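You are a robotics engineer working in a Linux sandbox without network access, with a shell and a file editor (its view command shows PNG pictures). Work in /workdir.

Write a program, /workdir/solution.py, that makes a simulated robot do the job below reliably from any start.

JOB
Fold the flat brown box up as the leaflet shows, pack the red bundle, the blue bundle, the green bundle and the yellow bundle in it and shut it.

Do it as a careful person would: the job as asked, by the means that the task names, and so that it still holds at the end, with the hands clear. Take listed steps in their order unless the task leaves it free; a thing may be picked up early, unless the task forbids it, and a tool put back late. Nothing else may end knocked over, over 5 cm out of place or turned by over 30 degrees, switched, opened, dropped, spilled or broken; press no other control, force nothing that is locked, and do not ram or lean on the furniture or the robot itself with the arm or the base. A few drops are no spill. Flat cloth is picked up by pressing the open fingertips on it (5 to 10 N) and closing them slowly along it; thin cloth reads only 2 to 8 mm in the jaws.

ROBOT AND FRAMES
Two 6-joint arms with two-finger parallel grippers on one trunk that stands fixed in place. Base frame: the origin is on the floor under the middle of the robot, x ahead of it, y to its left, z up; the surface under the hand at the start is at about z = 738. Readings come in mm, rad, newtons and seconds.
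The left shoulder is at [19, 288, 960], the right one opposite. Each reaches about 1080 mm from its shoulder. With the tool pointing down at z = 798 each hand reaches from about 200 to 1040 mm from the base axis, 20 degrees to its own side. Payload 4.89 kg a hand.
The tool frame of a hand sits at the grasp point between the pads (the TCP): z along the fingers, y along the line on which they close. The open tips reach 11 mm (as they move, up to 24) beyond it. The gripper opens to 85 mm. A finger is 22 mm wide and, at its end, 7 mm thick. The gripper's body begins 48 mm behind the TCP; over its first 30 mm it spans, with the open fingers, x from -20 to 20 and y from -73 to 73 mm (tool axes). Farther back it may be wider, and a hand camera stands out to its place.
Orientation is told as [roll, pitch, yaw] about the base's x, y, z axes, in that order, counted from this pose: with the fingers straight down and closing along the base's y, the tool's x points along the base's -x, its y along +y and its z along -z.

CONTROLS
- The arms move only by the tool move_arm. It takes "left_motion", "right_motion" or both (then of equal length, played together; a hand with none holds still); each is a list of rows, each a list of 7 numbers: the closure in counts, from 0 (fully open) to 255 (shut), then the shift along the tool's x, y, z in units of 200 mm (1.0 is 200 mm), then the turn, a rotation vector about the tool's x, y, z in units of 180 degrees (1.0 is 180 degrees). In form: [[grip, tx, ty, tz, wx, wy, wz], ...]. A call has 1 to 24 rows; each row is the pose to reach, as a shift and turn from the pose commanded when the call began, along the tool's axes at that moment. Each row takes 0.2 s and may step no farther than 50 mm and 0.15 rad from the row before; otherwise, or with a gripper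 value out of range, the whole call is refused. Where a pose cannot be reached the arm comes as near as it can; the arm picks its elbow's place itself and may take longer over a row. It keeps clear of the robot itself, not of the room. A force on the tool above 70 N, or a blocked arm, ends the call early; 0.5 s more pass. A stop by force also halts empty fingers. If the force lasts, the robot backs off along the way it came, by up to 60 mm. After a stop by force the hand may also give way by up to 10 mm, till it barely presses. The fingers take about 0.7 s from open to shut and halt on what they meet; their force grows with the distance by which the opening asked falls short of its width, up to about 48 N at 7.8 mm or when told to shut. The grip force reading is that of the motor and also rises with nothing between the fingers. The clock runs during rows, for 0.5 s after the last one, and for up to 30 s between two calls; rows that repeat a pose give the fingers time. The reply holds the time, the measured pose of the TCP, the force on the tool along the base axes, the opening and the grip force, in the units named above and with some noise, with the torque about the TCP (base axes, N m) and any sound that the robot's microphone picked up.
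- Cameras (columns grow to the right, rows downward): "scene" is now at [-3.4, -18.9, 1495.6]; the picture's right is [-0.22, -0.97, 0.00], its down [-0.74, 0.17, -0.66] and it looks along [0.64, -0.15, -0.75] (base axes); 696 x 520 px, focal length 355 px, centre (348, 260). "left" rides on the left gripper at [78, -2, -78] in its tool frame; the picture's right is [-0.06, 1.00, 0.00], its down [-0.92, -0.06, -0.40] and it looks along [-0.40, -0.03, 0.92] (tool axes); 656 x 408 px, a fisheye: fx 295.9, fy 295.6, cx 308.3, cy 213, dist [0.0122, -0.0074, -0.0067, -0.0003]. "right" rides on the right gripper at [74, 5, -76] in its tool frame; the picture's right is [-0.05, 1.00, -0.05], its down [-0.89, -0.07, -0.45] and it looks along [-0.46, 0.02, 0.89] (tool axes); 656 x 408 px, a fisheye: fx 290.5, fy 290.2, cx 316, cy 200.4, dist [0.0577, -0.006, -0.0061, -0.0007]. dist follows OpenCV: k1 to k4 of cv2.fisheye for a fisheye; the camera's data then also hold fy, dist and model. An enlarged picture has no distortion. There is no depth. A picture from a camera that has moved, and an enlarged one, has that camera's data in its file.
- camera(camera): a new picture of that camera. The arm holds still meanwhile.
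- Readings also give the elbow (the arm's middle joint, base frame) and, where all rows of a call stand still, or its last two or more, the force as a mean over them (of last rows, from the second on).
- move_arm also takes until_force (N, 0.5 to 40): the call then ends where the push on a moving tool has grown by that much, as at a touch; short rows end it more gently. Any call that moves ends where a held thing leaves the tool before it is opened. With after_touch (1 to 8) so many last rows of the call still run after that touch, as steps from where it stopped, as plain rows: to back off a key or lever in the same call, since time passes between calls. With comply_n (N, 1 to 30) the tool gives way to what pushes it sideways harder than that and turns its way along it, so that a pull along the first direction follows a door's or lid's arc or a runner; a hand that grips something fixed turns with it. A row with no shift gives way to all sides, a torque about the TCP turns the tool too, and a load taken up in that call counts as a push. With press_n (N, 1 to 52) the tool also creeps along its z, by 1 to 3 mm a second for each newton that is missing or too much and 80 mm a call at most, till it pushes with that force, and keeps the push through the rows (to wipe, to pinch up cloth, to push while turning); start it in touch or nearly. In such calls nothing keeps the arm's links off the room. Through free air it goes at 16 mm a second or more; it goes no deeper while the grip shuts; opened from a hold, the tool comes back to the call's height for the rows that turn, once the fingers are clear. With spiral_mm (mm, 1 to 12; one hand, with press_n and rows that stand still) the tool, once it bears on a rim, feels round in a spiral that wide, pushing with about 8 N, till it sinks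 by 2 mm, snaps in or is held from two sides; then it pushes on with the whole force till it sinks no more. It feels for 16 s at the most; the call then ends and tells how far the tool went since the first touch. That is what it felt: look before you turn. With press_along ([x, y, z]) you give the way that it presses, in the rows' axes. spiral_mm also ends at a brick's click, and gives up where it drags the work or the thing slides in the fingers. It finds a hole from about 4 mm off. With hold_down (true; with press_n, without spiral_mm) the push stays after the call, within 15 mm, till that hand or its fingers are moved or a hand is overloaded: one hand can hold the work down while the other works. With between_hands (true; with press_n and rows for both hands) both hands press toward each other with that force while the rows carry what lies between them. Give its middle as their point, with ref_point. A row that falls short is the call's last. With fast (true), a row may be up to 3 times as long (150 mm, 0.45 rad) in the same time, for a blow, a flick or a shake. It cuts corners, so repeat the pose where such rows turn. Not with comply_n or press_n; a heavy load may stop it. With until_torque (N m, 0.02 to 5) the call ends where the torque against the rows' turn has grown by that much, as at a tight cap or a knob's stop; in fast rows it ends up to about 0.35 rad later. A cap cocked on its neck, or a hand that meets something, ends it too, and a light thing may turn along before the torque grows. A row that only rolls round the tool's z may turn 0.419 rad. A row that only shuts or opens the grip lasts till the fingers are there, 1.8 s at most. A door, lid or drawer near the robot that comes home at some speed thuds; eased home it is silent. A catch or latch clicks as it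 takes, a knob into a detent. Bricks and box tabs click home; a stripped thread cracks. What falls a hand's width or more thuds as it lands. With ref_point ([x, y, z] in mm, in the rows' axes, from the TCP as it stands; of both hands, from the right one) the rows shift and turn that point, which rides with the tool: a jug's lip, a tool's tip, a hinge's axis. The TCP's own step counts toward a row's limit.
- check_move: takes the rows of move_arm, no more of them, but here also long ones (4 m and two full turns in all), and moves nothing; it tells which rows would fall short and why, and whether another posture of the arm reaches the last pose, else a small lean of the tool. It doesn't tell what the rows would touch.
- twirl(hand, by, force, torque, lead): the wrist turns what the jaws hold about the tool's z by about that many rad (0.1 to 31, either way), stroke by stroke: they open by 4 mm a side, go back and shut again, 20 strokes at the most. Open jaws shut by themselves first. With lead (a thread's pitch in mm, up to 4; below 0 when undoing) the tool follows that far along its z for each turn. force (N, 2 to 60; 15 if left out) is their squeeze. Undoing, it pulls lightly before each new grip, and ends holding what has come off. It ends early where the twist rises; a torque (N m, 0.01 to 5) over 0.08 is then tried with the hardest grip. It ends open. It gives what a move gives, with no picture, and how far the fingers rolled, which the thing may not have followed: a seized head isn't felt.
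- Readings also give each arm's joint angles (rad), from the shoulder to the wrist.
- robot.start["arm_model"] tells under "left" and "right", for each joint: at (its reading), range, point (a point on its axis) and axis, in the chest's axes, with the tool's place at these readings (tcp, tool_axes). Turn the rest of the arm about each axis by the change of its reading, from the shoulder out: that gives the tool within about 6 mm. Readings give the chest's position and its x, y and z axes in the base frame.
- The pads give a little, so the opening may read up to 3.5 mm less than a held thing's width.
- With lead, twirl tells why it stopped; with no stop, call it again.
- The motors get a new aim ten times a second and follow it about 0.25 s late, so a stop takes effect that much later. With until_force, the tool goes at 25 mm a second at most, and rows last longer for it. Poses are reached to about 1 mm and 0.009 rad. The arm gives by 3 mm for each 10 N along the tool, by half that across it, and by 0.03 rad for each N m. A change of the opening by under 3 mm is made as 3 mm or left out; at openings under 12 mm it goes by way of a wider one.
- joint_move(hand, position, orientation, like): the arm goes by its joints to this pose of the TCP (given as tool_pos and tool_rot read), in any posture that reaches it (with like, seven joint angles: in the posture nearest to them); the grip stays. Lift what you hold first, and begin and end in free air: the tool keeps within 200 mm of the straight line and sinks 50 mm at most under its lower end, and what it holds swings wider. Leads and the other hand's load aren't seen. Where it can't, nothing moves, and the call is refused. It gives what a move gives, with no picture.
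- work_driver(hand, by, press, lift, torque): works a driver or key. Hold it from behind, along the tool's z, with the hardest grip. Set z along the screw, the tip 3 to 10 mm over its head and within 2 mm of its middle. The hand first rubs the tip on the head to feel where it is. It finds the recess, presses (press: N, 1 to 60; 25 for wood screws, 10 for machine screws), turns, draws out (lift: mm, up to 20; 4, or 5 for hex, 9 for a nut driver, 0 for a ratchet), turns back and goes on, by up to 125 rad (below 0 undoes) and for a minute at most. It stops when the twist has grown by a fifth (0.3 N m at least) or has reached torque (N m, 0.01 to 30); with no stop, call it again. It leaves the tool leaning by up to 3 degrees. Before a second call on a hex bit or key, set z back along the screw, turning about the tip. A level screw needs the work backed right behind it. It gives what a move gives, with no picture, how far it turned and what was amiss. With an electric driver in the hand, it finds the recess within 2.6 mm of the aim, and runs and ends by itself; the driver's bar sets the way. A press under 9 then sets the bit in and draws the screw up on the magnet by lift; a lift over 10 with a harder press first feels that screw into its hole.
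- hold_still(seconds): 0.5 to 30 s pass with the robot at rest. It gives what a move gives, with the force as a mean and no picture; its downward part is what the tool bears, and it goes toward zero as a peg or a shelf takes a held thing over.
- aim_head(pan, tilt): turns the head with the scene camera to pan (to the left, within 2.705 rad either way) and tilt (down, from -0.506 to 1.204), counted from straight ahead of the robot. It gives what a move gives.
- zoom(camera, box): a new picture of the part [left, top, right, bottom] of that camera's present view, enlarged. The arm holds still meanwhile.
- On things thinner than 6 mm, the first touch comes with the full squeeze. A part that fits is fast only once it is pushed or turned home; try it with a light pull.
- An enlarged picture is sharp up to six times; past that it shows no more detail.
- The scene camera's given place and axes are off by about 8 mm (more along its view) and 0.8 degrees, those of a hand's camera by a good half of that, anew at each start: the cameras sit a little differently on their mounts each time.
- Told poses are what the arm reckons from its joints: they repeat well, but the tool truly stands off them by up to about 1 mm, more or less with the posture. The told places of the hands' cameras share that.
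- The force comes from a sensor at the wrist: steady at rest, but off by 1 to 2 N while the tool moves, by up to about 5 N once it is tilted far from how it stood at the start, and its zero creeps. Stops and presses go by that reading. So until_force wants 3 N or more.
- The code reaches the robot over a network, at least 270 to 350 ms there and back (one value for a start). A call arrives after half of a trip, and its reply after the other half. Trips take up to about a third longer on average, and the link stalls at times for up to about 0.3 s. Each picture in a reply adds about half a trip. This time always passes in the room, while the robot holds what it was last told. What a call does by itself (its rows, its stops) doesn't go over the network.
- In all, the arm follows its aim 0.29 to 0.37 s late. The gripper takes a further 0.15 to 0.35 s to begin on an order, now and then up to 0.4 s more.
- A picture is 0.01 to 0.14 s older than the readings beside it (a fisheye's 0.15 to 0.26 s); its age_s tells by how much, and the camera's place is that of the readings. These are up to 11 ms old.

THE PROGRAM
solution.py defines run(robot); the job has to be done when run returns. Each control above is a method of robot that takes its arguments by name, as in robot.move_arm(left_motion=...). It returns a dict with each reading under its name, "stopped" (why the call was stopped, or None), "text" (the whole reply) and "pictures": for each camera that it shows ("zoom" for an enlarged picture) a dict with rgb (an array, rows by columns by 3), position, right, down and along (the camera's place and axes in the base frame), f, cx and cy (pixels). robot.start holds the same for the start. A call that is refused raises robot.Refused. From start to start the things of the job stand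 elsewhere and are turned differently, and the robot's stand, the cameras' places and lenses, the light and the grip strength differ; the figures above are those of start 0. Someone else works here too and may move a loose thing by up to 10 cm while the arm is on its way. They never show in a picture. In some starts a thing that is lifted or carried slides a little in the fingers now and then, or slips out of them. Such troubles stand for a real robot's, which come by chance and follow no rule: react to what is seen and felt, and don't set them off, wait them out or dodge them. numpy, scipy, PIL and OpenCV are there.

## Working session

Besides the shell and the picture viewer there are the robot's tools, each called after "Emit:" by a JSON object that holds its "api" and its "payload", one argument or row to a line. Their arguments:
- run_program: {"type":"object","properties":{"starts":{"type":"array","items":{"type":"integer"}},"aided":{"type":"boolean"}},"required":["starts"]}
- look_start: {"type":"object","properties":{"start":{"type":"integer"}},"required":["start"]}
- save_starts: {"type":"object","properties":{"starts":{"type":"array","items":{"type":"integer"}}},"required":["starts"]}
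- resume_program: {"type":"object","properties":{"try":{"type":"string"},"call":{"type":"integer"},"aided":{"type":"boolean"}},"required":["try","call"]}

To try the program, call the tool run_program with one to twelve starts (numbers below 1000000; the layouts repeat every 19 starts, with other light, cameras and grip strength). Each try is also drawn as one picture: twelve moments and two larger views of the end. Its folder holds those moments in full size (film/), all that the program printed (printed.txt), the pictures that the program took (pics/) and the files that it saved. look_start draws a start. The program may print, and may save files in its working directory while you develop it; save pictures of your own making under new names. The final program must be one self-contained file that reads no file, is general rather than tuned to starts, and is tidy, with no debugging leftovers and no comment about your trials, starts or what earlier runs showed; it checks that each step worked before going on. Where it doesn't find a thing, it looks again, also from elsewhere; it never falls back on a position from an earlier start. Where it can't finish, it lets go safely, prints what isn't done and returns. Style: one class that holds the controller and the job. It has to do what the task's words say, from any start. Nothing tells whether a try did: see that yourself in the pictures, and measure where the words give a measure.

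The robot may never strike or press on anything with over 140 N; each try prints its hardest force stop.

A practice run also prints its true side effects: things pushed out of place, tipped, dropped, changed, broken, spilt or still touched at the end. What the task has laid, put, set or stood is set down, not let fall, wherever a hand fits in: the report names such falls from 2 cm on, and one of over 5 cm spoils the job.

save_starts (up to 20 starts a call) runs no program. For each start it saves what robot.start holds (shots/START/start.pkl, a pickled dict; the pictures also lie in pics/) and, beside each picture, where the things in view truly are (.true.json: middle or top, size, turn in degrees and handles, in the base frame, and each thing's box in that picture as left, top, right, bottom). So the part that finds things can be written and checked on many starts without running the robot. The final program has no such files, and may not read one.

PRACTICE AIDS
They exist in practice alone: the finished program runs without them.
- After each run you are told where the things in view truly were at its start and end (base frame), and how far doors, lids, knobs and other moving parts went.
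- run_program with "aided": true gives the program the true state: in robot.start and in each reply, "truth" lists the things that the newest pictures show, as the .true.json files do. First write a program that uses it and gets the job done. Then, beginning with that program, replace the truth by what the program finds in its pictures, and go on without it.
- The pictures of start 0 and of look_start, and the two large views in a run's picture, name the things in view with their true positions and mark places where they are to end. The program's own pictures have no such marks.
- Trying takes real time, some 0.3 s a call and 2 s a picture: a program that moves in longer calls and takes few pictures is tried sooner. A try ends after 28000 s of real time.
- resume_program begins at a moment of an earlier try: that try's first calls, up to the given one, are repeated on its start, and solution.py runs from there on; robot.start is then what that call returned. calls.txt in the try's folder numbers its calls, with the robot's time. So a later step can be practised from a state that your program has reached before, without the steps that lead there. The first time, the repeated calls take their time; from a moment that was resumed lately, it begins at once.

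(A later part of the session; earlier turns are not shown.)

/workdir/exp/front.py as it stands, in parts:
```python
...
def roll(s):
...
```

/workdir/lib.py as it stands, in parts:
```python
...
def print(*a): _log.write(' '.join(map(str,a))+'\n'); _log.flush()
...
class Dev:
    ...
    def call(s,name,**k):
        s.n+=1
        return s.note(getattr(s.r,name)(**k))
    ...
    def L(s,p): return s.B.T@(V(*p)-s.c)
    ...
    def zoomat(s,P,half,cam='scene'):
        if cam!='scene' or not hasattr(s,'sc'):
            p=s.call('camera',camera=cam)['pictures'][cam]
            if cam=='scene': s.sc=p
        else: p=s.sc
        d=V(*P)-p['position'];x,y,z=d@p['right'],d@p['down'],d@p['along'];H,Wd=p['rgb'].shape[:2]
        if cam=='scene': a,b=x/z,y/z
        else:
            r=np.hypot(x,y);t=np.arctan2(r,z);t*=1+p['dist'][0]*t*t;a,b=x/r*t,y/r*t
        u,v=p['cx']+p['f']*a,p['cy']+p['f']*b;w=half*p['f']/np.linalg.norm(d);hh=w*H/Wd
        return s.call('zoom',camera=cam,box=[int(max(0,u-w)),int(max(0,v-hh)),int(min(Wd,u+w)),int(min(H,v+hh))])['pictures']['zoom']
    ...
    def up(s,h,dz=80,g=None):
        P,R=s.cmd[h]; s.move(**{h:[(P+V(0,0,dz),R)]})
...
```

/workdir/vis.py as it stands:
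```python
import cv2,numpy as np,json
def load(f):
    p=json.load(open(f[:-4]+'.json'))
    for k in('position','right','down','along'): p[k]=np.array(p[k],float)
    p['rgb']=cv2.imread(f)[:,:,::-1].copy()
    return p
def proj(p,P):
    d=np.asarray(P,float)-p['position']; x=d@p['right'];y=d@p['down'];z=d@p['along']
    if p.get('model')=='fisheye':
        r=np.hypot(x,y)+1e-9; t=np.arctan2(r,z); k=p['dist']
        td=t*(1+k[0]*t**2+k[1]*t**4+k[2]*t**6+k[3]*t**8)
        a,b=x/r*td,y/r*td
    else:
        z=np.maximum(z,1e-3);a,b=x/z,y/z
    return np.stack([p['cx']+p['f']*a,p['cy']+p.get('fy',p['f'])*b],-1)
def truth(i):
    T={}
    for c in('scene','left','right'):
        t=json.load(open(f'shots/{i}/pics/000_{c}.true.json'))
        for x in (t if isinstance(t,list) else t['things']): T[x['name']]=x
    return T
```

View /workdir/tmp/m.png

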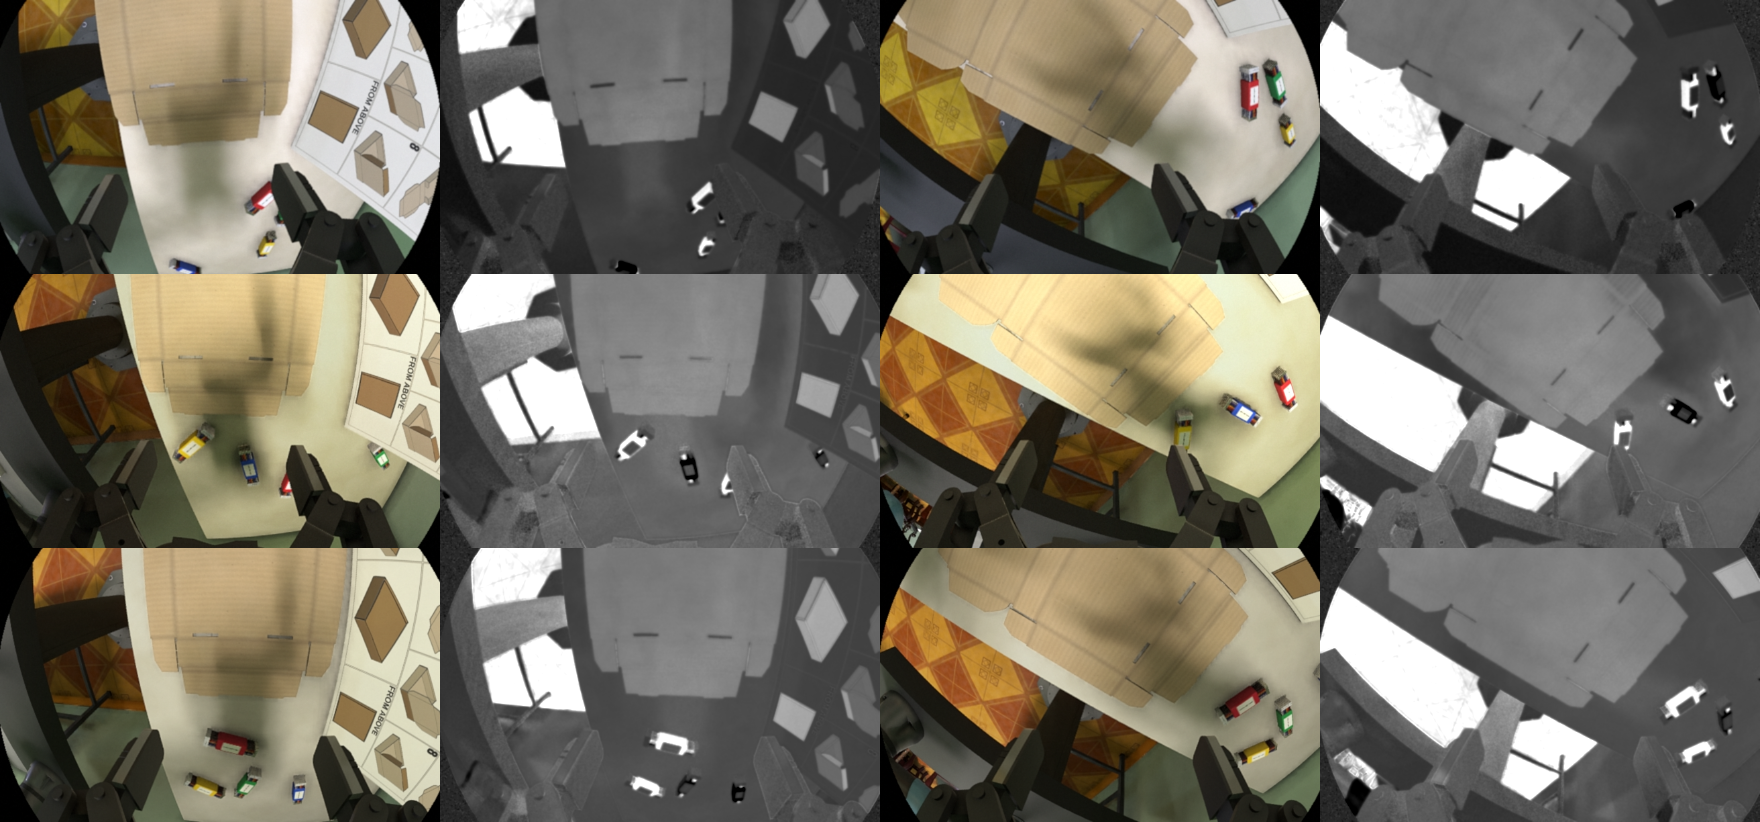

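```bash
mkdir -p /workdir/src && cd /workdir && cat > src/a_head.py <<'E'
"""Folds a flat mailer box, packs four bundles in it and shuts it.

Places are given in the box frame: the origin is on the table under the middle of the box's floor,
x points away from the robot, y toward the lid and z up. Lengths are in mm, angles in degrees.
"""
import cv2
import numpy as np
from scipy.optimize import least_squares
from scipy.spatial.transform import Rotation

X, Y, Z = np.eye(3)
FINGERS_DOWN = np.diag([-1.0, 1.0, -1.0])
HANDS = ("left", "right")
COLOURS = ("red", "blue", "green", "yellow")
JAW_SPAN, PAD = 85.3, 6.5

CARD = 3.0
HALF_WIDTH, HALF_DEPTH, WALL = 96.5, 81.5, 43.2
WALL_TOP, INNER_WALL = 6.9, 41.0
LID, HALF_LID, LIP = 152.8, 92.0, 35.0

# Edges of the half with x > 0, each with the card on its left.
EDGES = {
    "front": [[(0, -172.5), (33, -172.5)], [(38, -175.5), (68, -175.5)],
              [(73, -172.5), (91, -172.5), (93.2, -138)]],
    "sides": [[(101, -134), (127.5, -134), (137.5, -114), (137.5, -81)], [(139.7, -76), (139.7, 76)],
              [(137.5, 81), (137.5, 108.3), (127.5, 128.3), (106, 128.3)]],
    "slots": [[(35, -77), (35, -72), (71, -72), (71, -77), (35, -77)]],
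    "wings": [[(106, 137), (117, 148), (127, 168), (127, 258), (92, 270)]],
    "flap": [[(87, 279), (75, 312.4), (0, 312.4)]],
}


def vec(*values):
    return np.array(values, float)


def turn(axis, degrees):
    return Rotation.from_rotvec(np.radians(degrees) * axis).as_matrix()


def cos(degrees):
    return np.cos(np.radians(degrees))


def sin(degrees):
    return np.sin(np.radians(degrees))


class BoxPacker:
    """The controller and the job."""

    class Failed(Exception):
        """A step did not work."""

E
cat > src/c_vision.py <<'E'
    # ------------------------------------------------------------------ pictures

    def picture(self, camera):
        shot = self.call("camera", camera=camera)["pictures"][camera]
        return self.prepare(shot, camera)

    @staticmethod
    def prepare(shot, camera):
        """Adds the picture's warmth, log(red / blue): it tells card from table in any shade."""
        smooth = cv2.GaussianBlur(np.asarray(shot["rgb"], np.float32), (0, 0), 0.8) + 6
        return dict(shot, camera=camera, smooth=smooth, warmth=np.log(smooth[..., 0] / smooth[..., 2]),
                    axes=np.array([shot["right"], shot["down"], shot["along"]], float).T)

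    def eye(self, shot, mount=None):
        """Place and axes of the camera, with its mounting error taken out."""
        mount = self.mounts[shot["camera"]] if mount is None else mount
        axes = shot["axes"]
        return vec(*shot["position"]) + axes @ mount[:3], axes @ turn(mount[3:], 1)

    def project(self, shot, points, mount=None):
        place, axes = self.eye(shot, mount)
        rays = (points - place) @ axes
        if shot.get("model") == "fisheye":
            radius = np.hypot(rays[..., 0], rays[..., 1]) + 1e-9
            angle = np.minimum(np.arctan2(radius, rays[..., 2]), 1.45)
            scale = angle * np.polyval([*shot["dist"][::-1], 1], angle ** 2) / radius
        else:
            scale = 1 / np.maximum(rays[..., 2], 1)
        focal = vec(shot["f"], shot.get("fy", shot["f"]))
        return rays[..., :2] * scale[..., None] * focal + (shot["cx"], shot["cy"])

    @staticmethod
    def sample(image, pixels):
        """The image at these pixels; NaN outside it."""
        pixels = pixels.astype(np.float32)
        return cv2.remap(image, pixels[..., 0], pixels[..., 1], cv2.INTER_LINEAR, borderValue=(np.nan,) * 3)

    @staticmethod
    def grid(middle, half_x, half_y, pitch):
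        xs, ys = (pitch * np.arange(-(half // pitch), half // pitch + 1) for half in (half_x, half_y))
        return middle + xs[:, None, None] * X + ys[None, :, None] * Y

    # ------------------------------------------------------------------ finding the box

    @staticmethod
    def edge_points(parts, pitch):
        """Points along the named edges of both halves, and their outward normals."""
        points, normals = [], []
        for line in (line for part in parts for line in EDGES[part]):
            corners = [vec(*corner, 0)[:3] for corner in line]
            for start, end in zip(corners, corners[1:]):
                length = np.linalg.norm(end - start)
                count = max(1, round(length / pitch))
                points += [start + (end - start) * (k + 0.5) / count for k in range(count)]
                normals += [np.cross(end - start, Z) / length] * count
        return [np.vstack([half, half * vec(-1, 1, 1)]) for half in (points, normals)]

    def search_box(self, shot, parts, reach, yaws):
        """Slides the outline over the table round the present guess; returns the share that fits."""
        pitch, margin = 4, 340
        warmth = self.sample(shot["warmth"], self.project(
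            shot, self.grid(self.centre, reach[0] + margin, reach[1] + margin, pitch)))
        cells = np.dstack(np.meshgrid(np.arange(warmth.shape[1]), np.arange(warmth.shape[0])))
        steps = []
        for angle in range(0, 360, 30):
            shift = 1.5 * vec(sin(angle), cos(angle))
            step = np.nan_to_num(self.sample(warmth, cells - shift) - self.sample(warmth, cells + shift))
            steps.append(np.clip(step / 0.15, 0, 1) * (step < 0.9))
        points, normals = self.edge_points(parts, 10)
        rows, columns = np.subtract(warmth.shape, 2 * margin // pitch)
        best = (-1,)
        for yaw in yaws:
            corners = np.rint((points @ turn(Z, yaw).T + margin) / pitch).astype(int)
            ways = np.rint((np.degrees(np.arctan2(normals[:, 1], normals[:, 0])) + yaw) / 30).astype(int) % 12
            fit = sum(steps[way][i:i + rows, j:j + columns] for (i, j, _), way in zip(corners, ways))
            i, j = np.unravel_index(cv2.blur(fit, (3, 3)).argmax(), fit.shape)
            best = max(best, (fit[i, j] / len(points), yaw, i - rows // 2, j - columns // 2))
        self.place_box(self.centre + pitch * vec(*best[2:], 0), best[1])
        return best[0]

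    def find_edges(self, shot, parts, reach):
        """Looks for the card's rim within reach of where it is expected."""
        points, normals = self.edge_points(parts, 4)
        faces_away = np.sum((self.local(self.eye(shot)[0]) - points) * normals, axis=1) < 0
        points[:, 2] = np.maximum(points[:, 2], CARD * faces_away)
        pixels = self.project(shot, self.world(points))
        along = self.project(shot, self.world(points + np.cross(Z, normals))) - pixels
        across = along[:, ::-1] * (1, -1) / np.linalg.norm(along, axis=1)[:, None]
        scale = np.sum((self.project(shot, self.world(points + normals)) - pixels) * across, axis=1)
        across *= np.sign(scale)[:, None]
        offsets = np.arange(-40, 40.1, 0.5)
        lines = pixels[:, None] + offsets[None, :, None] * across[:, None]
        warmth = self.sample(shot["warmth"], lines)
        light = self.sample(shot["smooth"], lines)[..., 1]
        step = np.nan_to_num(np.roll(warmth, 3, axis=1) - np.roll(warmth, -3, axis=1))
        on_table = np.roll(light, -6, axis=1) > 0.6 * np.roll(light, 6, axis=1)
        near = np.abs(offsets) <= np.clip(reach * np.abs(scale), 2, 36)[:, None]
        peak = np.clip((step * (on_table & near & (step < 0.9))).argmax(axis=1), 1, len(offsets) - 2)
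        before, top, after = (step[np.arange(len(points)), peak + k] for k in (-1, 0, 1))
        good = (top > 0.1) & (top >= before) & (top > after) & (peak > 1)
        shift = offsets[peak] + 0.25 * (after - before) / np.maximum(2 * top - before - after, 1e-6)
        return points[good], (pixels + shift[:, None] * across)[good], across[good]

    def fit_box(self, shots, parts, reaches=(7, 4, 2), calibrate=False):
        """Fits the box's place, and if asked the camera's mount, to the edges; returns their number."""
        camera = shots[0]["camera"]
        mount = self.mounts[camera]
        guess = vec(*self.centre[:2], self.yaw)

        def misfit(values):
            errors = [(values[:3] - guess) / (20, 20, 5), values[3:6] / 4, values[6:] / 0.4]
            for shot, (points, pixels, across) in zip(shots, seen):
                placed = points @ turn(Z, values[2]).T + vec(*values[:2], self.centre[2])
                expected = self.project(shot, placed, values[3:] if calibrate else mount)
                errors.append(np.sum((expected - pixels) * across, axis=1))
            return np.concatenate(errors)

        values = np.r_[guess, mount] if calibrate else guess
        for reach in reaches:
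            seen = [self.find_edges(shot, parts, reach) for shot in shots]
            result = least_squares(misfit, values, loss="cauchy", f_scale=reach / 3, x_scale="jac")
            values = result.x
            self.place_box(vec(*values[:2], self.centre[2]), values[2])
            if calibrate:
                self.mounts[camera] = values[3:]
        return int(np.sum(np.abs(result.fun[len(values):]) < 1.5))

    def place_box(self, centre, yaw):
        self.centre, self.yaw, self.axes = centre, yaw, turn(Z, yaw)

    def world(self, points):
        return self.centre + np.asarray(points, float) @ self.axes.T

    def local(self, points):
        return (points - self.centre) @ self.axes

E
cat > tmp/t1.py <<'E'
import sys,glob,pickle,time
sys.path.insert(0,'/workdir')
from vis import load,truth
exec(open('src/a_head.py').read()+open('src/c_vision.py').read())
np.set_printoptions(precision=2,suppress=True,linewidth=200)
def new():
    s=BoxPacker(); s.mounts={c:np.zeros(6) for c in('scene','left','right')}; s.place_box(vec(600,0,738),0); return s
FLAT=('front','sides','wings','flap')
if __name__=='__main__':
  for i in range(19):
    d=glob.glob(f'runs/03[23]_start{i}')[0]; p=load(sorted(glob.glob(d+'/pics/*_scene.png'))[1]); b=truth(i).get('flat brown box') or truth(i+19)['flat brown box']
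    s=new(); sh=s.prepare(p,'scene'); t=time.time()
    q=s.search_box(sh,FLAT,(300,500),range(-180,180,3)); n=s.fit_box([sh],FLAT)
    o=f'{i} {q:.2f} n{n} {s.centre-b["centre"]} {s.yaw-b["yaw"]:.1f} {time.time()-t:.1f}s'
    try: D=pickle.load(open(f'survey/{i}.pkl','rb'))
    except: print(o); continue
    c,B=D['frame']; s.centre[2]=c[2]; S=[s.prepare(D[f'right{k}'],'right') for k in range(4)]
    q=s.search_box(S[0],FLAT,(120,120),s.yaw+np.arange(-20,21,2)); n=s.fit_box(S[:3],FLAT+('slots',),(16,8,4,2),True)
    print(o,f'| {q:.2f} n{n}',(s.centre-c)[:2],round(s.yaw-np.degrees(np.arctan2(B[1,0],B[0,0])),2),s.mounts['right'],end=' ')
    n=s.fit_box(S[3:],('front','slots')); print(n,(s.centre-c)[:2])
E
python3 tmp/t1.py
```

```text
0 0.72 n248 [-6.81 -6.87 -2.  ] -0.6 0.2s | 0.38 n497 [ 0.09 -0.89] 1.37 [ 1.37 -0.94  4.83 -0.    1.03 -0.96] 96 [-0.46 -2.09]
1 0.89 n349 [ 8.21  3.65 -1.  ] 0.7 0.2s | 0.47 n717 [ 0.08 -0.41] 0.24 [ 4.9  -2.58  0.53 -0.48 -0.07 -0.12] 98 [-0.12 -0.8 ]
2 0.96 n344 [-10.23  -7.2    6.  ] -0.5 0.2s
3 0.97 n349 [ 2.3  14.98 -9.  ] -0.4 0.2s
4 0.87 n329 [ 33.15   4.04 -10.  ] -0.7 0.2s
5 0.90 n281 [ 6.49 -6.7   6.  ] 0.1 0.2s | 0.50 n748 [-0.21  0.37] 1.39 [-4.46  1.37 -3.6  -0.17  0.59 -1.5 ] 98 [-0.61 -1.11]
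6 0.88 n296 [ 10.39   0.32 -13.  ] 0.8 0.2s | 0.43 n665 [-0.17  0.14] 1.03 [ 4.3   0.79  0.11 -0.21  0.   -1.3 ] 92 [-0.5  -0.25]
7 0.99 n349 [  8.7    7.64 -11.  ] -0.3 0.2s | 0.47 n711 [-0.93 -0.43] 0.44 [-1.2  -1.59 -4.02 -0.02  0.27 -0.12] 95 [-0.9  -0.68]
8 0.98 n345 [  7.13   5.5  -12.  ] -0.0 0.2s | 0.46 n747 [ 0.08 -0.7 ] 1.58 [ 4.57 -5.78  4.85 -0.15  1.49 -2.22] 92 [-0.8  -1.65]
9 0.98 n349 [ -8.1   10.53 -12.  ] 1.0 0.2s | 0.33 n715 [0.23 0.41] 0.44 [-2.31 -3.99 15.23 -0.56  0.01 -0.52] 98 [0.01 0.32]
10 0.77 n201 [ 21.98  -0.87 -13.  ] -0.2 0.2s
11 0.95 n350 [-15.59 -15.79 -10.  ] -0.2 0.2s
12 0.68 n247 [ 38.84 -15.05  -6.  ] -0.0 0.2s
13 0.84 n194 [-7.61 12.59 -2.  ] 0.6 0.2s
14 0.85 n179 [ -4.15 -11.73   5.  ] 0.6 0.2s | 0.45 n591 [-1.14  0.04] 0.75 [ 1.34 -1.92  2.73 -0.45  0.27 -0.71] 97 [-0.94 -0.48]
15 0.74 n259 [8.92 2.68 2.  ] -0.0 0.2s
16 0.96 n346 [  8.78   9.37 -12.  ] -0.2 0.2s | 0.48 n723 [ 0.48 -0.16] 0.31 [ 0.94  1.62  3.    0.06  0.51 -0.8 ] 95 [ 0.15 -1.02]
17 0.96 n350 [15.85 -3.   -7.  ] -0.4 0.2s | 0.47 n720 [-0.38 -0.83] 0.2 [-0.25  0.52 -1.02  0.02  0.17 -0.04] 92 [-0.41 -0.61]
18 0.77 n241 [-18.85  13.49  -1.  ] 0.4 0.2s | 0.45 n654 [-0.6  -0.42] 0.04 [ 0.01 -1.56  1.42 -0.5  -0.17  0.2 ] 97 [-0.56 -1.03]
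```

```bash
cd /workdir && cat > tmp/t2.py <<'E'
from t1 import *
def draw(s,sh,parts,k=1.4):
    im=cv2.resize(np.asarray(sh['rgb'])[:,:,::-1],None,fx=k,fy=k,interpolation=cv2.INTER_CUBIC)
    P,px,ac=s.find_edges(sh,parts,4); e=s.project(sh,s.world(P)); r=np.sum((px-e)*ac,1)
    for a,b,c in zip(e,r,ac):
        cv2.line(im,tuple(((a+.5)*k).astype(int)),tuple(((a+.5+c*b*10)*k).astype(int)),(0,0,255) if b>0 else (255,0,0),1)
    return im
if __name__=='__main__':
    i=int(sys.argv[1]); D=pickle.load(open(f'survey/{i}.pkl','rb')); s=new()
    c,B=D['frame']; s.place_box(c,np.degrees(np.arctan2(B[1,0],B[0,0]))); S=[s.prepare(D[f'right{k}'],'right') for k in range(4)]
    print(c,s.yaw,D['T']['flat brown box'])
    for sh in S:
        r=sh['read']; R=Rotation.from_euler('xyz',r['right_tool_rot']).as_matrix()@FINGERS_DOWN
        print(s.local(vec(*r['right_tool_pos'])),np.degrees(r['right_tool_rot']),R.T@(vec(*sh['position'])-r['right_tool_pos']),R.T@sh['axes'][:,2]*100,r['time_s'])
    n=s.fit_box(S[:3],FLAT+('slots',),(16,8,4,2,2),True); print(s.centre,s.yaw,s.mounts['right'])
    I=[draw(s,sh,FLAT+('slots',)) for sh in S]
    cv2.imwrite('tmp/m.png',np.vstack([np.hstack(I[:2]),np.hstack(I[2:])]))
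E
python3 tmp/t2.py 8
```

```text
[516.77 -53.34 748.  ] 4.484467509318301 {'name': 'flat brown box', 'centre': [517.0, -53.0, 750.0], 'size': [193.0, 163.0, 3.0], 'yaw': 4.0, 'tilt': 0, 'foot_top_z': [748.0, 751.0]}
[ -0.38 -89.61 211.  ] [  0.     0.   -85.71] [ 82.44  -4.15 -80.6 ] [-44.21  -3.65  89.62] 10.7
[-65.79 -39.84 211.1 ] [  -0.4     0.11 -151.72] [ 82.68  -4.09 -80.51] [-44.28  -3.67  89.59] 14.2
[ 98.65  33.53 211.2 ] [ 0.17  0.11 28.42] [ 82.54  -4.07 -80.45] [-44.38  -3.83  89.53] 21.6
[  60.93 -103.34   90.6 ] [  0.     0.29 -61.59] [ 82.57  -4.56 -80.59] [-44.36  -3.64  89.55] 25.7
[516.86 -54.04 748.  ] 6.082586760150125 [ 4.56 -5.79  4.84 -0.16  1.5  -2.24]
```

View /workdir/tmp/m.png

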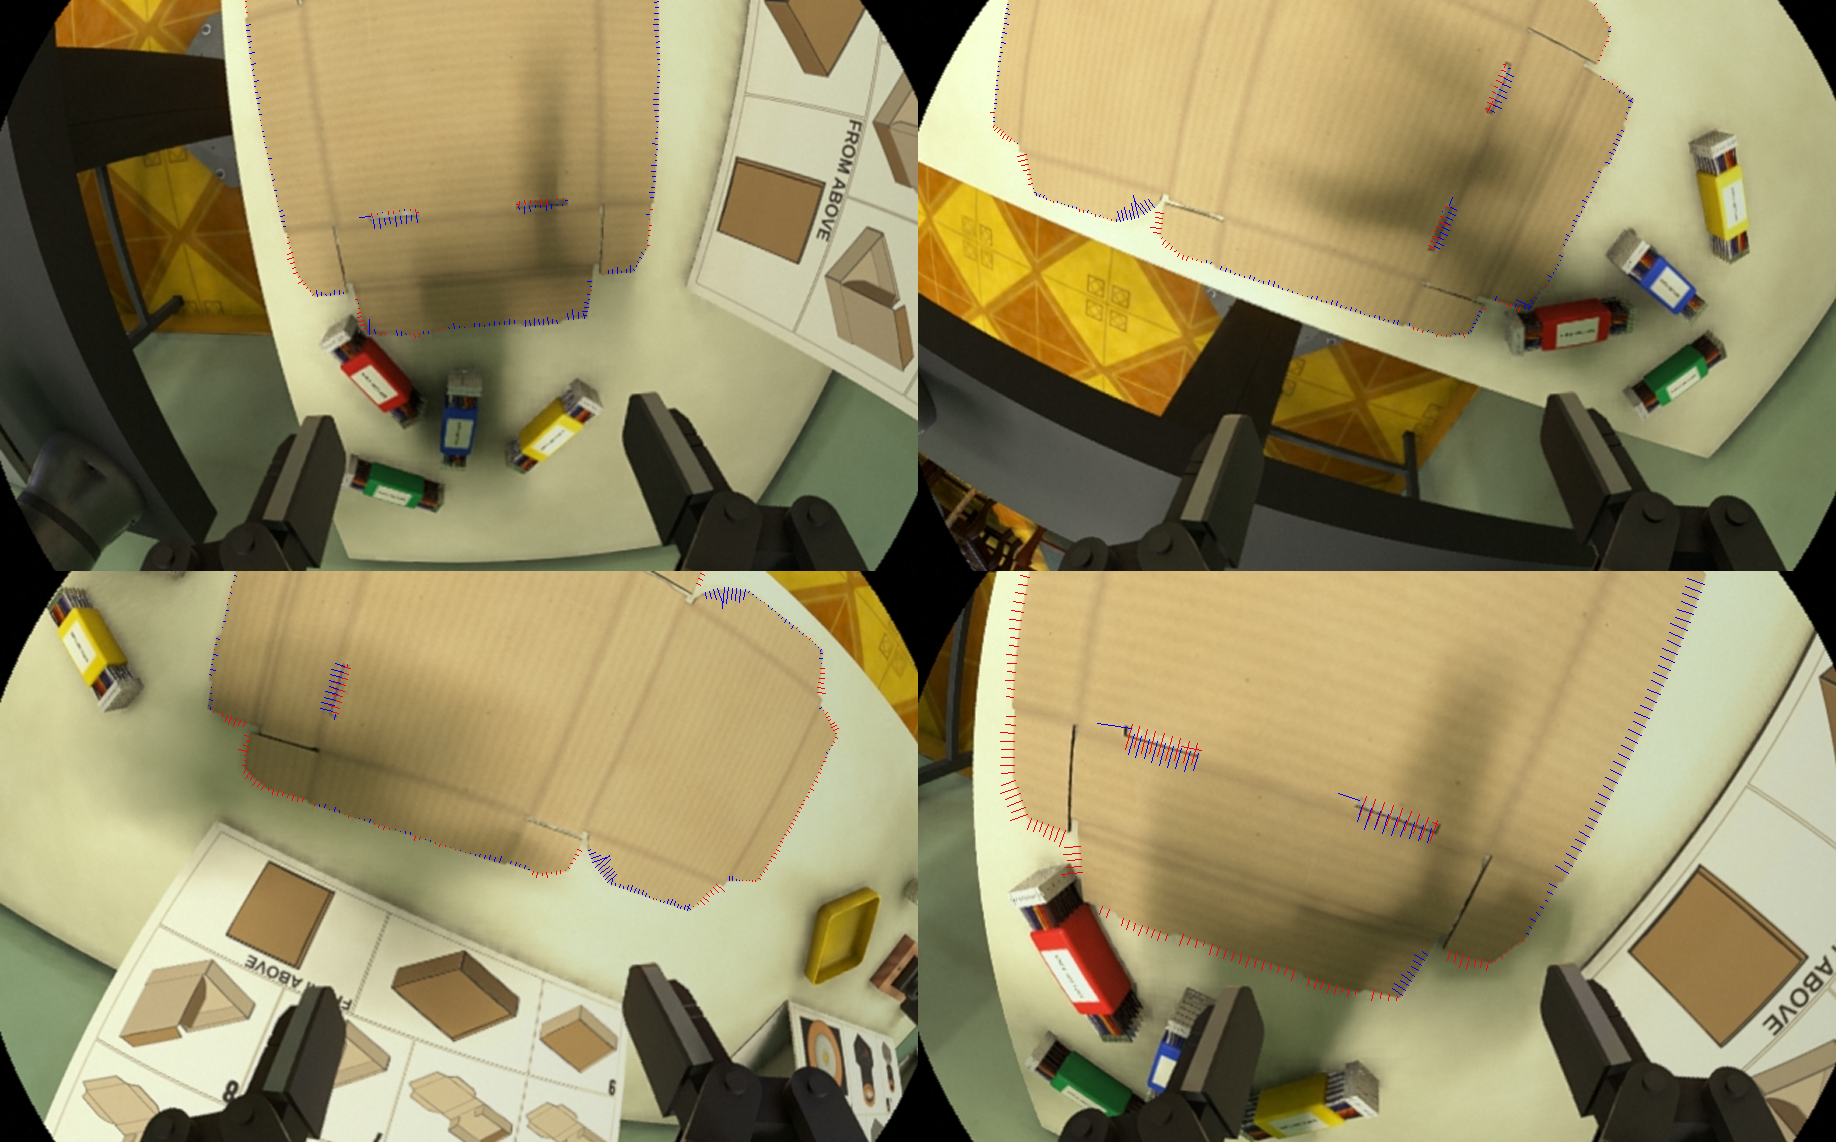

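```bash
cd /workdir && cat > tmp/t3.py <<'E'
from t1 import *
acc={}
for i in (0,1,5,6,7,8,9,14,16,17,18):
    D=pickle.load(open(f'survey/{i}.pkl','rb')); s=new()
    c,B=D['frame']; y=np.degrees(np.arctan2(B[1,0],B[0,0])); s.place_box(c,y); S=[s.prepare(D[f'right{k}'],'right') for k in range(4)]
    parts=FLAT+('slots',)
    n=s.fit_box(S,parts,(16,8,4,2,2),True); print(i,n,(s.centre-c)[:2],round(s.yaw-y,2),s.mounts['right'])
    PP,NN=s.edge_points(parts,4); nm={tuple(p[:2].round(1)):n for p,n in zip(PP,NN)}
    for sh in S:
        P,px,ac=s.find_edges(sh,parts,4); e=s.project(sh,s.world(P)); N=np.array([nm[tuple(p[:2].round(1))] for p in P])
        r=np.sum((px-e)*ac,1)/np.sum((s.project(sh,s.world(P+N))-e)*ac,1)
        for p,x in zip(P,r): acc.setdefault((abs(round(p[0],1)),round(p[1],1)),[]).append(x)
PP=PP[:len(PP)//2]
print(' '.join(f'({p[0]:.0f},{p[1]:.0f}){np.median(acc.get((round(p[0],1),round(p[1],1)),[9])):+.1f}' for k,p in enumerate(PP) if k%3==0 or 130<p[1]<175 or p[0] in(35,71)))
E
python3 tmp/t3.py
```

```text
0 672 [-0.1  -0.84] 0.13 [ 2.05 -1.24  4.87 -0.15  0.3   0.11]
1 912 [ 0.07 -0.37] -0.08 [ 4.78 -3.03  0.49 -0.54 -0.23  0.17]
5 948 [-0.21  0.51] -0.11 [-4.1  -0.36 -4.29 -0.48 -0.13 -0.13]
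6 838 [-0.21  0.28] 0.31 [ 4.56  0.69  0.03 -0.22 -0.4  -0.68]
7 904 [-0.92 -0.41] 0.38 [-1.21 -2.09 -4.09 -0.1   0.24 -0.07]
8 934 [ 0.11 -0.37] -0.28 [ 4.77 -6.23  4.68 -0.24  0.61 -0.55]
9 903 [0.22 0.43] 0.09 [-2.25 -3.78 15.29 -0.5  -0.17 -0.21]
14 774 [-1.17  0.03] 0.8 [ 1.35 -3.08  2.45 -0.65  0.28 -0.74]
16 911 [ 0.55 -0.1 ] -0.64 [ 1.15  0.92  2.87 -0.1   0.04  0.03]
17 908 [-0.38 -0.8 ] 0.25 [-0.4   1.   -0.7   0.11  0.21 -0.07]
18 842 [-0.63 -0.33] -0.45 [ 0.36 -2.02  1.34 -0.58 -0.47  0.64]
(2,-172)-0.1 (14,-172)-0.1 (27,-172)-0.2 (44,-176)-0.2 (55,-176)-0.3 (66,-176)-0.2 (84,-172)-0.2 (91,-167)-0.2 (92,-155)-0.1 (93,-144)-0.0 (107,-134)-0.1 (118,-134)-0.2 (128,-132)+0.1 (133,-122)+0.1 (138,-112)+0.1 (138,-100)+0.2 (138,-87)+0.1 (140,-70)-0.2 (140,-58)-0.2 (140,-46)-0.1 (140,-34)-0.2 (140,-22)-0.2 (140,-10)-0.1 (140,2)-0.2 (140,14)-0.1 (140,26)-0.2 (140,38)-0.2 (140,50)-0.2 (140,62)-0.3 (140,74)-0.4 (138,91)-0.0 (138,102)+0.1 (135,113)+0.3 (130,123)+0.2 (121,128)+0.5 (108,128)+0.5 (107,138)-0.5 (110,141)-0.6 (113,144)-0.9 (116,147)-1.5 (118,150)-1.8 (120,153)-1.4 (121,156)-1.1 (123,160)-1.0 (124,163)-1.0 (126,166)-1.0 (127,170)-0.5 (127,174)-0.1 (127,186)-0.1 (127,199)-0.0 (127,211)-0.1 (127,223)-0.0 (127,236)-0.1 (127,248)-0.1 (125,259)-0.3 (113,263)+0.5 (102,267)+1.0 (86,281)-0.1 (82,292)+0.2 (78,303)+0.3 (73,312)+0.3 (61,312)+0.2 (49,312)+0.4 (38,312)+0.4 (26,312)+0.4 (14,312)+0.4 (2,312)+0.4 (35,-74)+0.1 (41,-72)+0.3 (53,-72)+0.2 (65,-72)+0.3 (71,-74)-0.4 (69,-77)-0.5 (57,-77)-0.6 (45,-77)-0.5
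```

```bash
cd /workdir && python3 - <<'E'
s=open('src/a_head.py').read()
s=s.replace('''[[(35, -77), (35, -72), (71, -72), (71, -77), (35, -77)]]''','''[[(35, -77.4), (35, -72.3), (71, -72.3), (71, -77.4), (35, -77.4)]]''')
s=s.replace('''[[(106, 137), (117, 148), (127, 168), (127, 258), (92, 270)]]''','''[[(106, 137.5), (116, 149), (127, 170.5), (127, 258), (95, 270)]]''')
s=s.replace('(127.5, 128.3), (106, 128.3)','(127.5, 128.6), (106, 128.6)').replace('(75, 312.4), (0, 312.4)','(75, 312.7), (0, 312.7)')
s=s.replace('COLOURS = ("red", "blue", "green", "yellow")','HUES = {"red": (355, 15), "blue": (228, 25), "green": (138, 35), "yellow": (50, 12)}')
s=s.replace("}\n\n\ndef vec",'}\nOUTLINE = ("front", "sides", "wings", "flap")\n\n\ndef vec')
open('src/a_head.py','w').write(s)
s=open('src/c_vision.py').read()
a=s.index('    def fit_box'); b=s.index('    def place_box')
s=s[:a]+'''    def fit_box(self, shots, parts, reaches=(7, 4, 2), calibrate=()):
        """Fits the box's place, and the mounts of the named cameras, to the edges in the pictures.

        Returns the number of edge points that agree, in the picture that has the fewest.
        """
        guess = vec(*self.centre[:2], self.yaw)

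        def misses(values):
            mounts = dict(zip(calibrate, values[3:].reshape(-1, 6)))
            centre, axes = vec(*values[:2], self.centre[2]), turn(Z, values[2])
            return [np.sum((self.project(shot, centre + points @ axes.T, mounts.get(shot["camera"])) - pixels)
                           * across, axis=1) for shot, (points, pixels, across) in zip(shots, seen)]

        def cost(values):
            doubts = values[3:].reshape(-1, 6) / (4, 4, 7, 0.4, 0.4, 0.4)
            return np.concatenate([(values[:3] - guess) / (5, 5, 1), doubts.ravel(), *misses(values)])

        values = np.concatenate([guess, *(self.mounts[camera] for camera in calibrate)])
        for reach in reaches:
            seen = [self.find_edges(shot, parts, reach) for shot in shots]
            values = least_squares(cost, values, loss="cauchy", f_scale=reach / 2, x_scale="jac").x
            self.place_box(vec(*values[:2], self.centre[2]), values[2])
            self.mounts.update(zip(calibrate, values[3:].reshape(-1, 6)))
        return min(int(np.sum(np.abs(miss) < 2)) for miss in misses(values))

'''+s[b:]+'''    # ------------------------------------------------------------------ finding the table and the bundles

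    def table_colour(self, shot):
        """The colour of the bright, pale part of what lies round the box."""
        colours = self.sample(shot["smooth"], self.project(shot, self.world(self.grid(-200 * Y, 220, 420, 10))))
        colours = colours[np.isfinite(colours[..., 0])]
        blue = colours[:, 2]
        return np.median(colours[blue >= np.percentile(blue, 70)], axis=0)

    def find_table(self, shot):
        """The corner of the table's near edge and right end, and the table's yaw."""
        ratio = shot["smooth"] / self.table_colour(shot)
        tint = np.log(ratio.max(axis=2) / ratio.min(axis=2))
        likeness = np.minimum(ratio[..., 1], 1) * np.exp(-(tint / 0.3) ** 2)
        cells = self.grid(vec(0, 0, 0), 400, 1000, 4)
        best = (-1,)
        for yaw in np.arange(-30, 30.1, 0.5):
            top = self.sample(likeness, self.project(shot, self.centre + cells @ turn(Z, yaw).T))
            rise = np.nansum(top[4:100] - top[:96], axis=1)
            row = int(rise.argmax()) + 2
            strip = top[row + 5:row + 120]
            column = int(np.nansum(strip[:, 4:180] - strip[:, :176], axis=0).argmax()) + 2
            best = max(best, (rise.max(), yaw, row, column))
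        return self.centre + turn(Z, best[1]) @ cells[best[2:]], best[1]

    def find_bundles(self, shot):
        """Middle and heading of each bundle whose sleeve the picture shows on the table."""
        pitch = 1.5
        cells = self.corner + self.grid(vec(295, 480, 13), 290, 475, pitch) @ turn(Z, self.table_yaw).T
        top = self.sample(shot["smooth"], self.project(shot, cells)) / self.table_colour(shot)
        hue, saturation, value = cv2.split(cv2.cvtColor(np.nan_to_num(top), cv2.COLOR_RGB2HSV))
        found = {}
        for colour, (middle, spread) in HUES.items():
            mask = (np.abs((hue - middle + 180) % 360 - 180) < spread) & (saturation > 0.48) & (value > 0.15)
            mask = cv2.morphologyEx(mask.astype(np.uint8), cv2.MORPH_CLOSE, DISC(13))
            mask = cv2.morphologyEx(mask, cv2.MORPH_OPEN, DISC(9))
            best = 0
            for contour in cv2.findContours(mask, cv2.RETR_EXTERNAL, cv2.CHAIN_APPROX_NONE)[0]:
                (j, i), sides, angle = cv2.minAreaRect(contour)
                area = cv2.contourArea(contour) * pitch ** 2
                if area > max(best, 400) and max(sides) * pitch < 85:
                    best = area
                    heading = self.table_yaw - angle + 90 * (sides[0] > sides[1])
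                    found[colour] = cells[round(i), round(j)], heading, np.multiply(sides,pitch)
        return found

'''
s=s.replace('DISC(13)','cv2.getStructuringElement(cv2.MORPH_ELLIPSE, (13, 13))').replace('DISC(9)','cv2.getStructuringElement(cv2.MORPH_ELLIPSE, (9, 9))')
open('src/c_vision.py','w').write(s)
E
cat > tmp/t4.py <<'E'
from t1 import *
for i in range(19):
    d=glob.glob(f'runs/03[23]_start{i}')[0]; p=load(sorted(glob.glob(d+'/pics/*_scene.png'))[1]); T={**truth(i+19),**truth(i)}; b=T['flat brown box']
    s=new(); sh=s.prepare(p,'scene'); t=time.time()
    q=s.search_box(sh,FLAT,(300,500),range(-180,180,3)); n=s.fit_box([sh],FLAT)
    s.corner,s.table_yaw=s.find_table(sh); F=s.find_bundles(sh); A=turn(Z,s.table_yaw); e=s.centre-b['centre']
    tl=lambda p:((vec(*p)+e-s.corner)@A)[:2].round().astype(int)
    o=f'{i} c{s.corner[:2].round()} y{s.table_yaw} leaf{T["leaflet"]["yaw"]+90 if "leaflet" in T else None} {tl(T["leaflet"]["centre"]) if "leaflet" in T else ""} box{tl(b["centre"])}'
    for c in HUES:
        t=T.get(c+' bundle')
        o+=f' {c[0]}'+(' MISSING' if c not in F else f'{(F[c][0]-e-t["centre"])[:2].round().astype(int) if t else "?"}{F[c][2].round().astype(int)}')
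    print(o)
E
python3 tmp/t4.py; python3 -c "
from vis import *
N=set()
for i in range(38): N|=set(truth(i))
print([n for n in N if 'box' not in n])"
```

```text
0 c[ 383. -602.] y3.0 leaf-7.0 [431 709] box[128 700] r[-8  3][53 22] b MISSING g[-9 -3][54 20] y[-6 -4][63 38]
1 c[ 533. -515.] y10.0 leaf10.0 [472 636] box[200 576] r MISSING b MISSING g MISSING y MISSING
2 c[ 195. -656.] y-8.0 leaf-8.0 [492 520] box[256 644] r MISSING b MISSING g MISSING y[-16   6][33 18]
3 c[ 290. -736.] y-13.5 leafNone  box[176 664] r MISSING b[-7  9][63 31] g[-11  11][52 19] y MISSING
4 c[ 408. -746.] y-7.5 leafNone  box[212 664] r[-6 -8][33 50] b MISSING g MISSING y MISSING
5 c[ 482. -588.] y1.0 leaf5.0 [463 608] box[160 600] r[-8  9][68 28] b[-7 10][56 21] g MISSING y[-15  10][49 22]
6 c[ 446. -684.] y0.5 leafNone  box[164 648] r[  5 -12][70 35] b MISSING g MISSING y MISSING
7 c[ 375. -538.] y2.5 leaf4.0 [483 521] box[208 604] r MISSING b[-7  5][57 25] g MISSING y MISSING
8 c[ 352. -608.] y0.0 leaf-5.0 [474 623] box[172 560] r MISSING b[-10  -2][56 22] g MISSING y[-12   6][57 24]
9 c[ 529. -499.] y11.5 leafNone  box[184 668] r MISSING b[-1 -2][28 50] g[-5  1][49 17] y MISSING
10 c[ 317. -666.] y-8.0 leafNone  box[216 608] r[  4 -14][40 21] b MISSING g MISSING y MISSING
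11 c[ 368. -867.] y-5.0 leafNone  box[172 616] r[-12  -2][47 25] b MISSING g MISSING y MISSING
12 c[ 456. -737.] y-5.0 leafNone  box[200 620] r MISSING b MISSING g MISSING y[-13  -5][51 20]
13 c[ 432. -565.] y1.0 leaf-3.0 [479 608] box[180 588] r MISSING b[-3 11][55 22] g MISSING y[ 5 24][33 20]
14 c[ 359. -565.] y-2.0 leafNone  box[168 652] r[-6 12][64 37] b MISSING g MISSING y[-8 17][59 26]
15 c[ 457. -599.] y-0.5 leafNone  box[176 568] r MISSING b[-9  7][56 36] g[-12   5][53 26] y MISSING
16 c[ 413. -572.] y3.5 leafNone  box[212 576] r[3 2][70 28] b[-4 -4][63 26] g MISSING y[-8 -1][52 19]
17 c[ 570. -538.] y8.5 leafNone  box[212 648] r[-7  0][52 30] b[-10  -4][52 22] g MISSING y MISSING
18 c[ 465. -538.] y5.0 leafNone  box[140 600] r[2 4][69 34] b[-10   2][20 30] g[-7  5][16 46] y MISSING
['leaflet', 'green bundle', 'red bundle', 'yellow bundle', 'blue bundle']
```

```bash
cd /workdir && cat > tmp/t5.py <<'E'
from t1 import *
rows=[]
for i in (1,6,9,16):
    D=pickle.load(open(f'survey/{i}.pkl','rb')); s=new(); c,B=D['frame']; s.place_box(c,np.degrees(np.arctan2(B[1,0],B[0,0])))
    r=[]
    for k,cam in(('wide','scene'),('right0','right')):
        sh=s.prepare(D[k],cam)
        cells=s.grid(c+vec(20,-340,13),165,165,1.5)
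        top=s.sample(sh['smooth'],s.project(sh,cells))/s.table_colour(sh)
        h,sa,v=cv2.split(cv2.cvtColor(np.nan_to_num(top),cv2.COLOR_RGB2HSV)); M=np.zeros(top.shape,np.uint8)
        for (col,(m,sp)),bgr in zip(HUES.items(),((0,0,255),(255,0,0),(0,255,0),(0,255,255))):
            M[(np.abs((h-m+180)%360-180)<sp)&(sa>.48)&(v>.15)]=bgr
        r+=[np.clip(np.nan_to_num(top)*220,0,255).astype(np.uint8)[::-1,::-1,::-1],M[::-1,::-1]]
    rows.append(np.hstack(r))
cv2.imwrite('tmp/m.png',np.vstack([np.hstack(rows[:2]),np.hstack(rows[2:])]))
E
python3 tmp/t5.py
```

```text
(no output)
```

View /workdir/tmp/m.png

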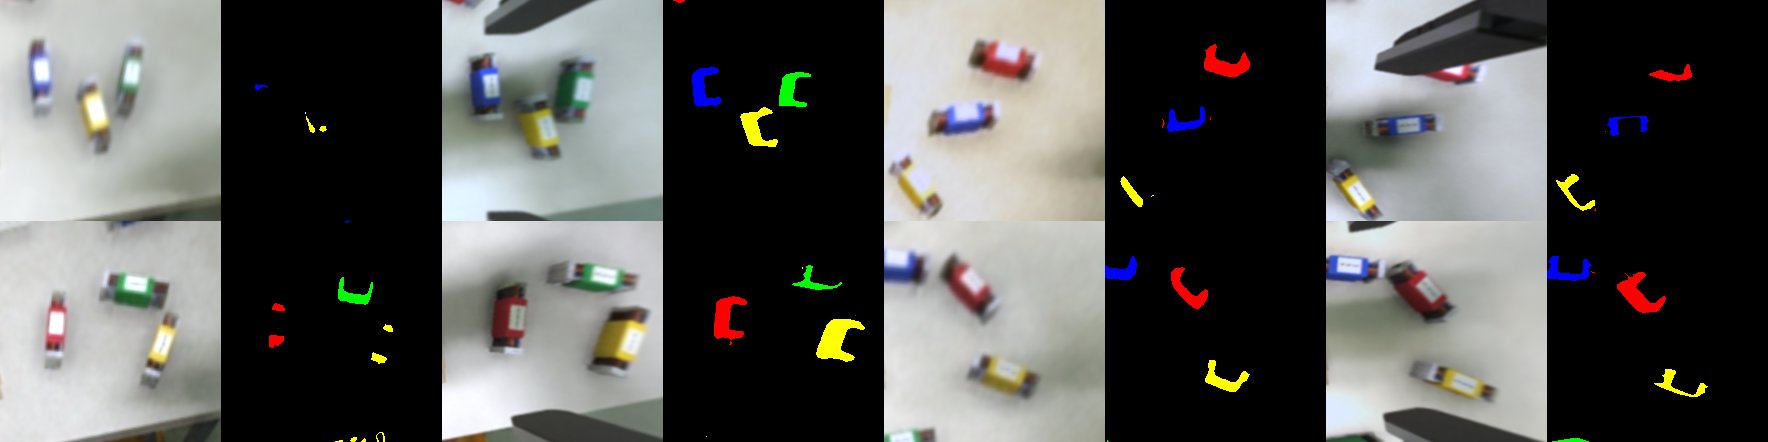

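```bash
cd /workdir && python3 - <<'E'
s=open('src/c_vision.py').read()
a=s.index('        for colour, (middle, spread) in HUES')
s=s[:a]+'''        for colour, (middle, spread) in HUES.items():
            mask = (np.abs((hue - middle + 180) % 360 - 180) < spread) & (saturation > 0.42) & (value > 0.15)
            mask = cv2.morphologyEx(mask.astype(np.float32), cv2.MORPH_OPEN, np.ones((3, 3)))
            peak = np.unravel_index(cv2.GaussianBlur(mask, (0, 0), 25 / pitch).argmax(), mask.shape)
            sleeve = cells[(mask > 0) & (np.linalg.norm(cells - cells[peak], axis=2) < 50), :2]
            if len(sleeve) * pitch ** 2 > 100:
                centre, sides, angle = cv2.minAreaRect(sleeve.astype(np.float32))
                found[colour] = vec(*centre, self.centre[2]), angle + 90 * (sides[0] < sides[1]), sides
        return found

'''
open('src/c_vision.py','w').write(s)
E
cat > tmp/t4.py <<'E'
from t1 import *
import os
for i in range(19):
    d=glob.glob(f'runs/03[23]_start{i}')[0]; p=load(sorted(glob.glob(d+'/pics/*_scene.png'))[1]); T={**truth(i+19),**truth(i)}; b=T['flat brown box']
    if os.path.exists(f'survey/{i}.pkl'): T.update(pickle.load(open(f'survey/{i}.pkl','rb'))['T'])
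    s=new(); sh=s.prepare(p,'scene'); t=time.time()
    q=s.search_box(sh,FLAT,(300,500),range(-180,180,3)); n=s.fit_box([sh],FLAT)
    s.corner,s.table_yaw=s.find_table(sh); F=s.find_bundles(s.prepare(load(sorted(glob.glob(d+'/pics/*_zoom.png'))[1]),'scene')); A=turn(Z,s.table_yaw); e=s.centre-b['centre']
    o=f'{i}'
    for c in HUES:
        t=T.get(c+' bundle')
        o+=f' {c[0]}'+(' MISSING' if c not in F else f'{(F[c][0]-e-t["centre"])[:2].round().astype(int) if t else "?"}{round((F[c][1]-t["yaw"])%180-90) if t else ""}')
    g=[]
    Bs=[(vec(*T[c+' bundle']['centre']),T[c+' bundle']['yaw']+90) if c+' bundle' in T else (F[c][0]-e,F[c][1]) for c in HUES if c in F or c+' bundle' in T]
    for k,(c,y) in enumerate(Bs):
        P=np.vstack([c2+s.grid(vec(0,0,0),52,14,2).reshape(-1,3)@turn(Z,y2).T for j,(c2,y2) in enumerate(Bs) if j!=k]); L=(P-c)@turn(Z,y); L=L[abs(L[:,0])<15]
        g.append(round(abs(L[:,1]).min()) if len(L) else 999)
    print(o,'gap',min(g))
E
python3 tmp/t4.py
```

```text
0 r[ 1 -1]0 b[ 2 -8]-1 g[-1 -4]-1 y[-1 -5]0 gap 58
1 r[2 3]0 b[6 0]1 g[13 -3]2 y[6 0]2 gap 30
2 r[2 1]0 b[3 2]-1 g[-1 -2]-1 y[3 0]0 gap 96
3 r[ 3 -4]1 b[-4  2]0 g[-5  1]0 y[-2 -5]0 gap 163
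4 r[ -4 -14]0 b[-2 -8]-1 g[ -6 -10]-1 y[  3 -10]0 gap 108
5 r[-5  6]0 b[-2  8]-1 g[5 3]1 y[-6  7]-1 gap 128
6 r[  9 -12]2 b[  7 -11]0 g[ 20 -12]-1 y[-5  1]1 gap 67
7 r[ 3 -6]1 b[ 0 -1]1 g[ 2 -2]1 y[ 0 -3]0 gap 34
8 r[ 1 -6]0 b[-2 -5]0 g[ 1 -5]0 y[-2 -1]0 gap 33
9 r[10 -2]1 b[ 4 -1]-1 g[ 4 -1]1 y[13 -5]2 gap 116
10 r[ 12 -20]0 b[ -5 -22]0 g[ -4 -17]1 y[ -1 -20]0 gap 81
11 r[-2 -9]1 b[ 0 -4]0 g[ 2 -5]-2 y[  6 -14]0 gap 51
12 r[ 12 -18]0 b[-1 -7]0 g[  2 -14]-1 y[ -5 -11]-2 gap 121
13 r[ 6 11]2 b[3 7]1 g[7 9]2 y[6 4]0 gap 88
14 r[-5 12]0 b[0 8]-2 g[-2  4]0 y[-4 11]1 gap 69
15 r[ 2 -2]0 b[1 1]0 g[-3  0]-1 y[ 5 -5]1 gap 87
16 r[ 3 -4]0 b[ 2 -5]-2 g[-1 -6]-1 y[ 0 -7]1 gap 256
17 r[-4 -4]-1 b[-2 -4]-1 g[ 4 -3]0 y[ 0 -1]-1 gap 112
18 r[7 1]1 b[5 5]3 g[3 5]1 y[4 6]0 gap 47
```

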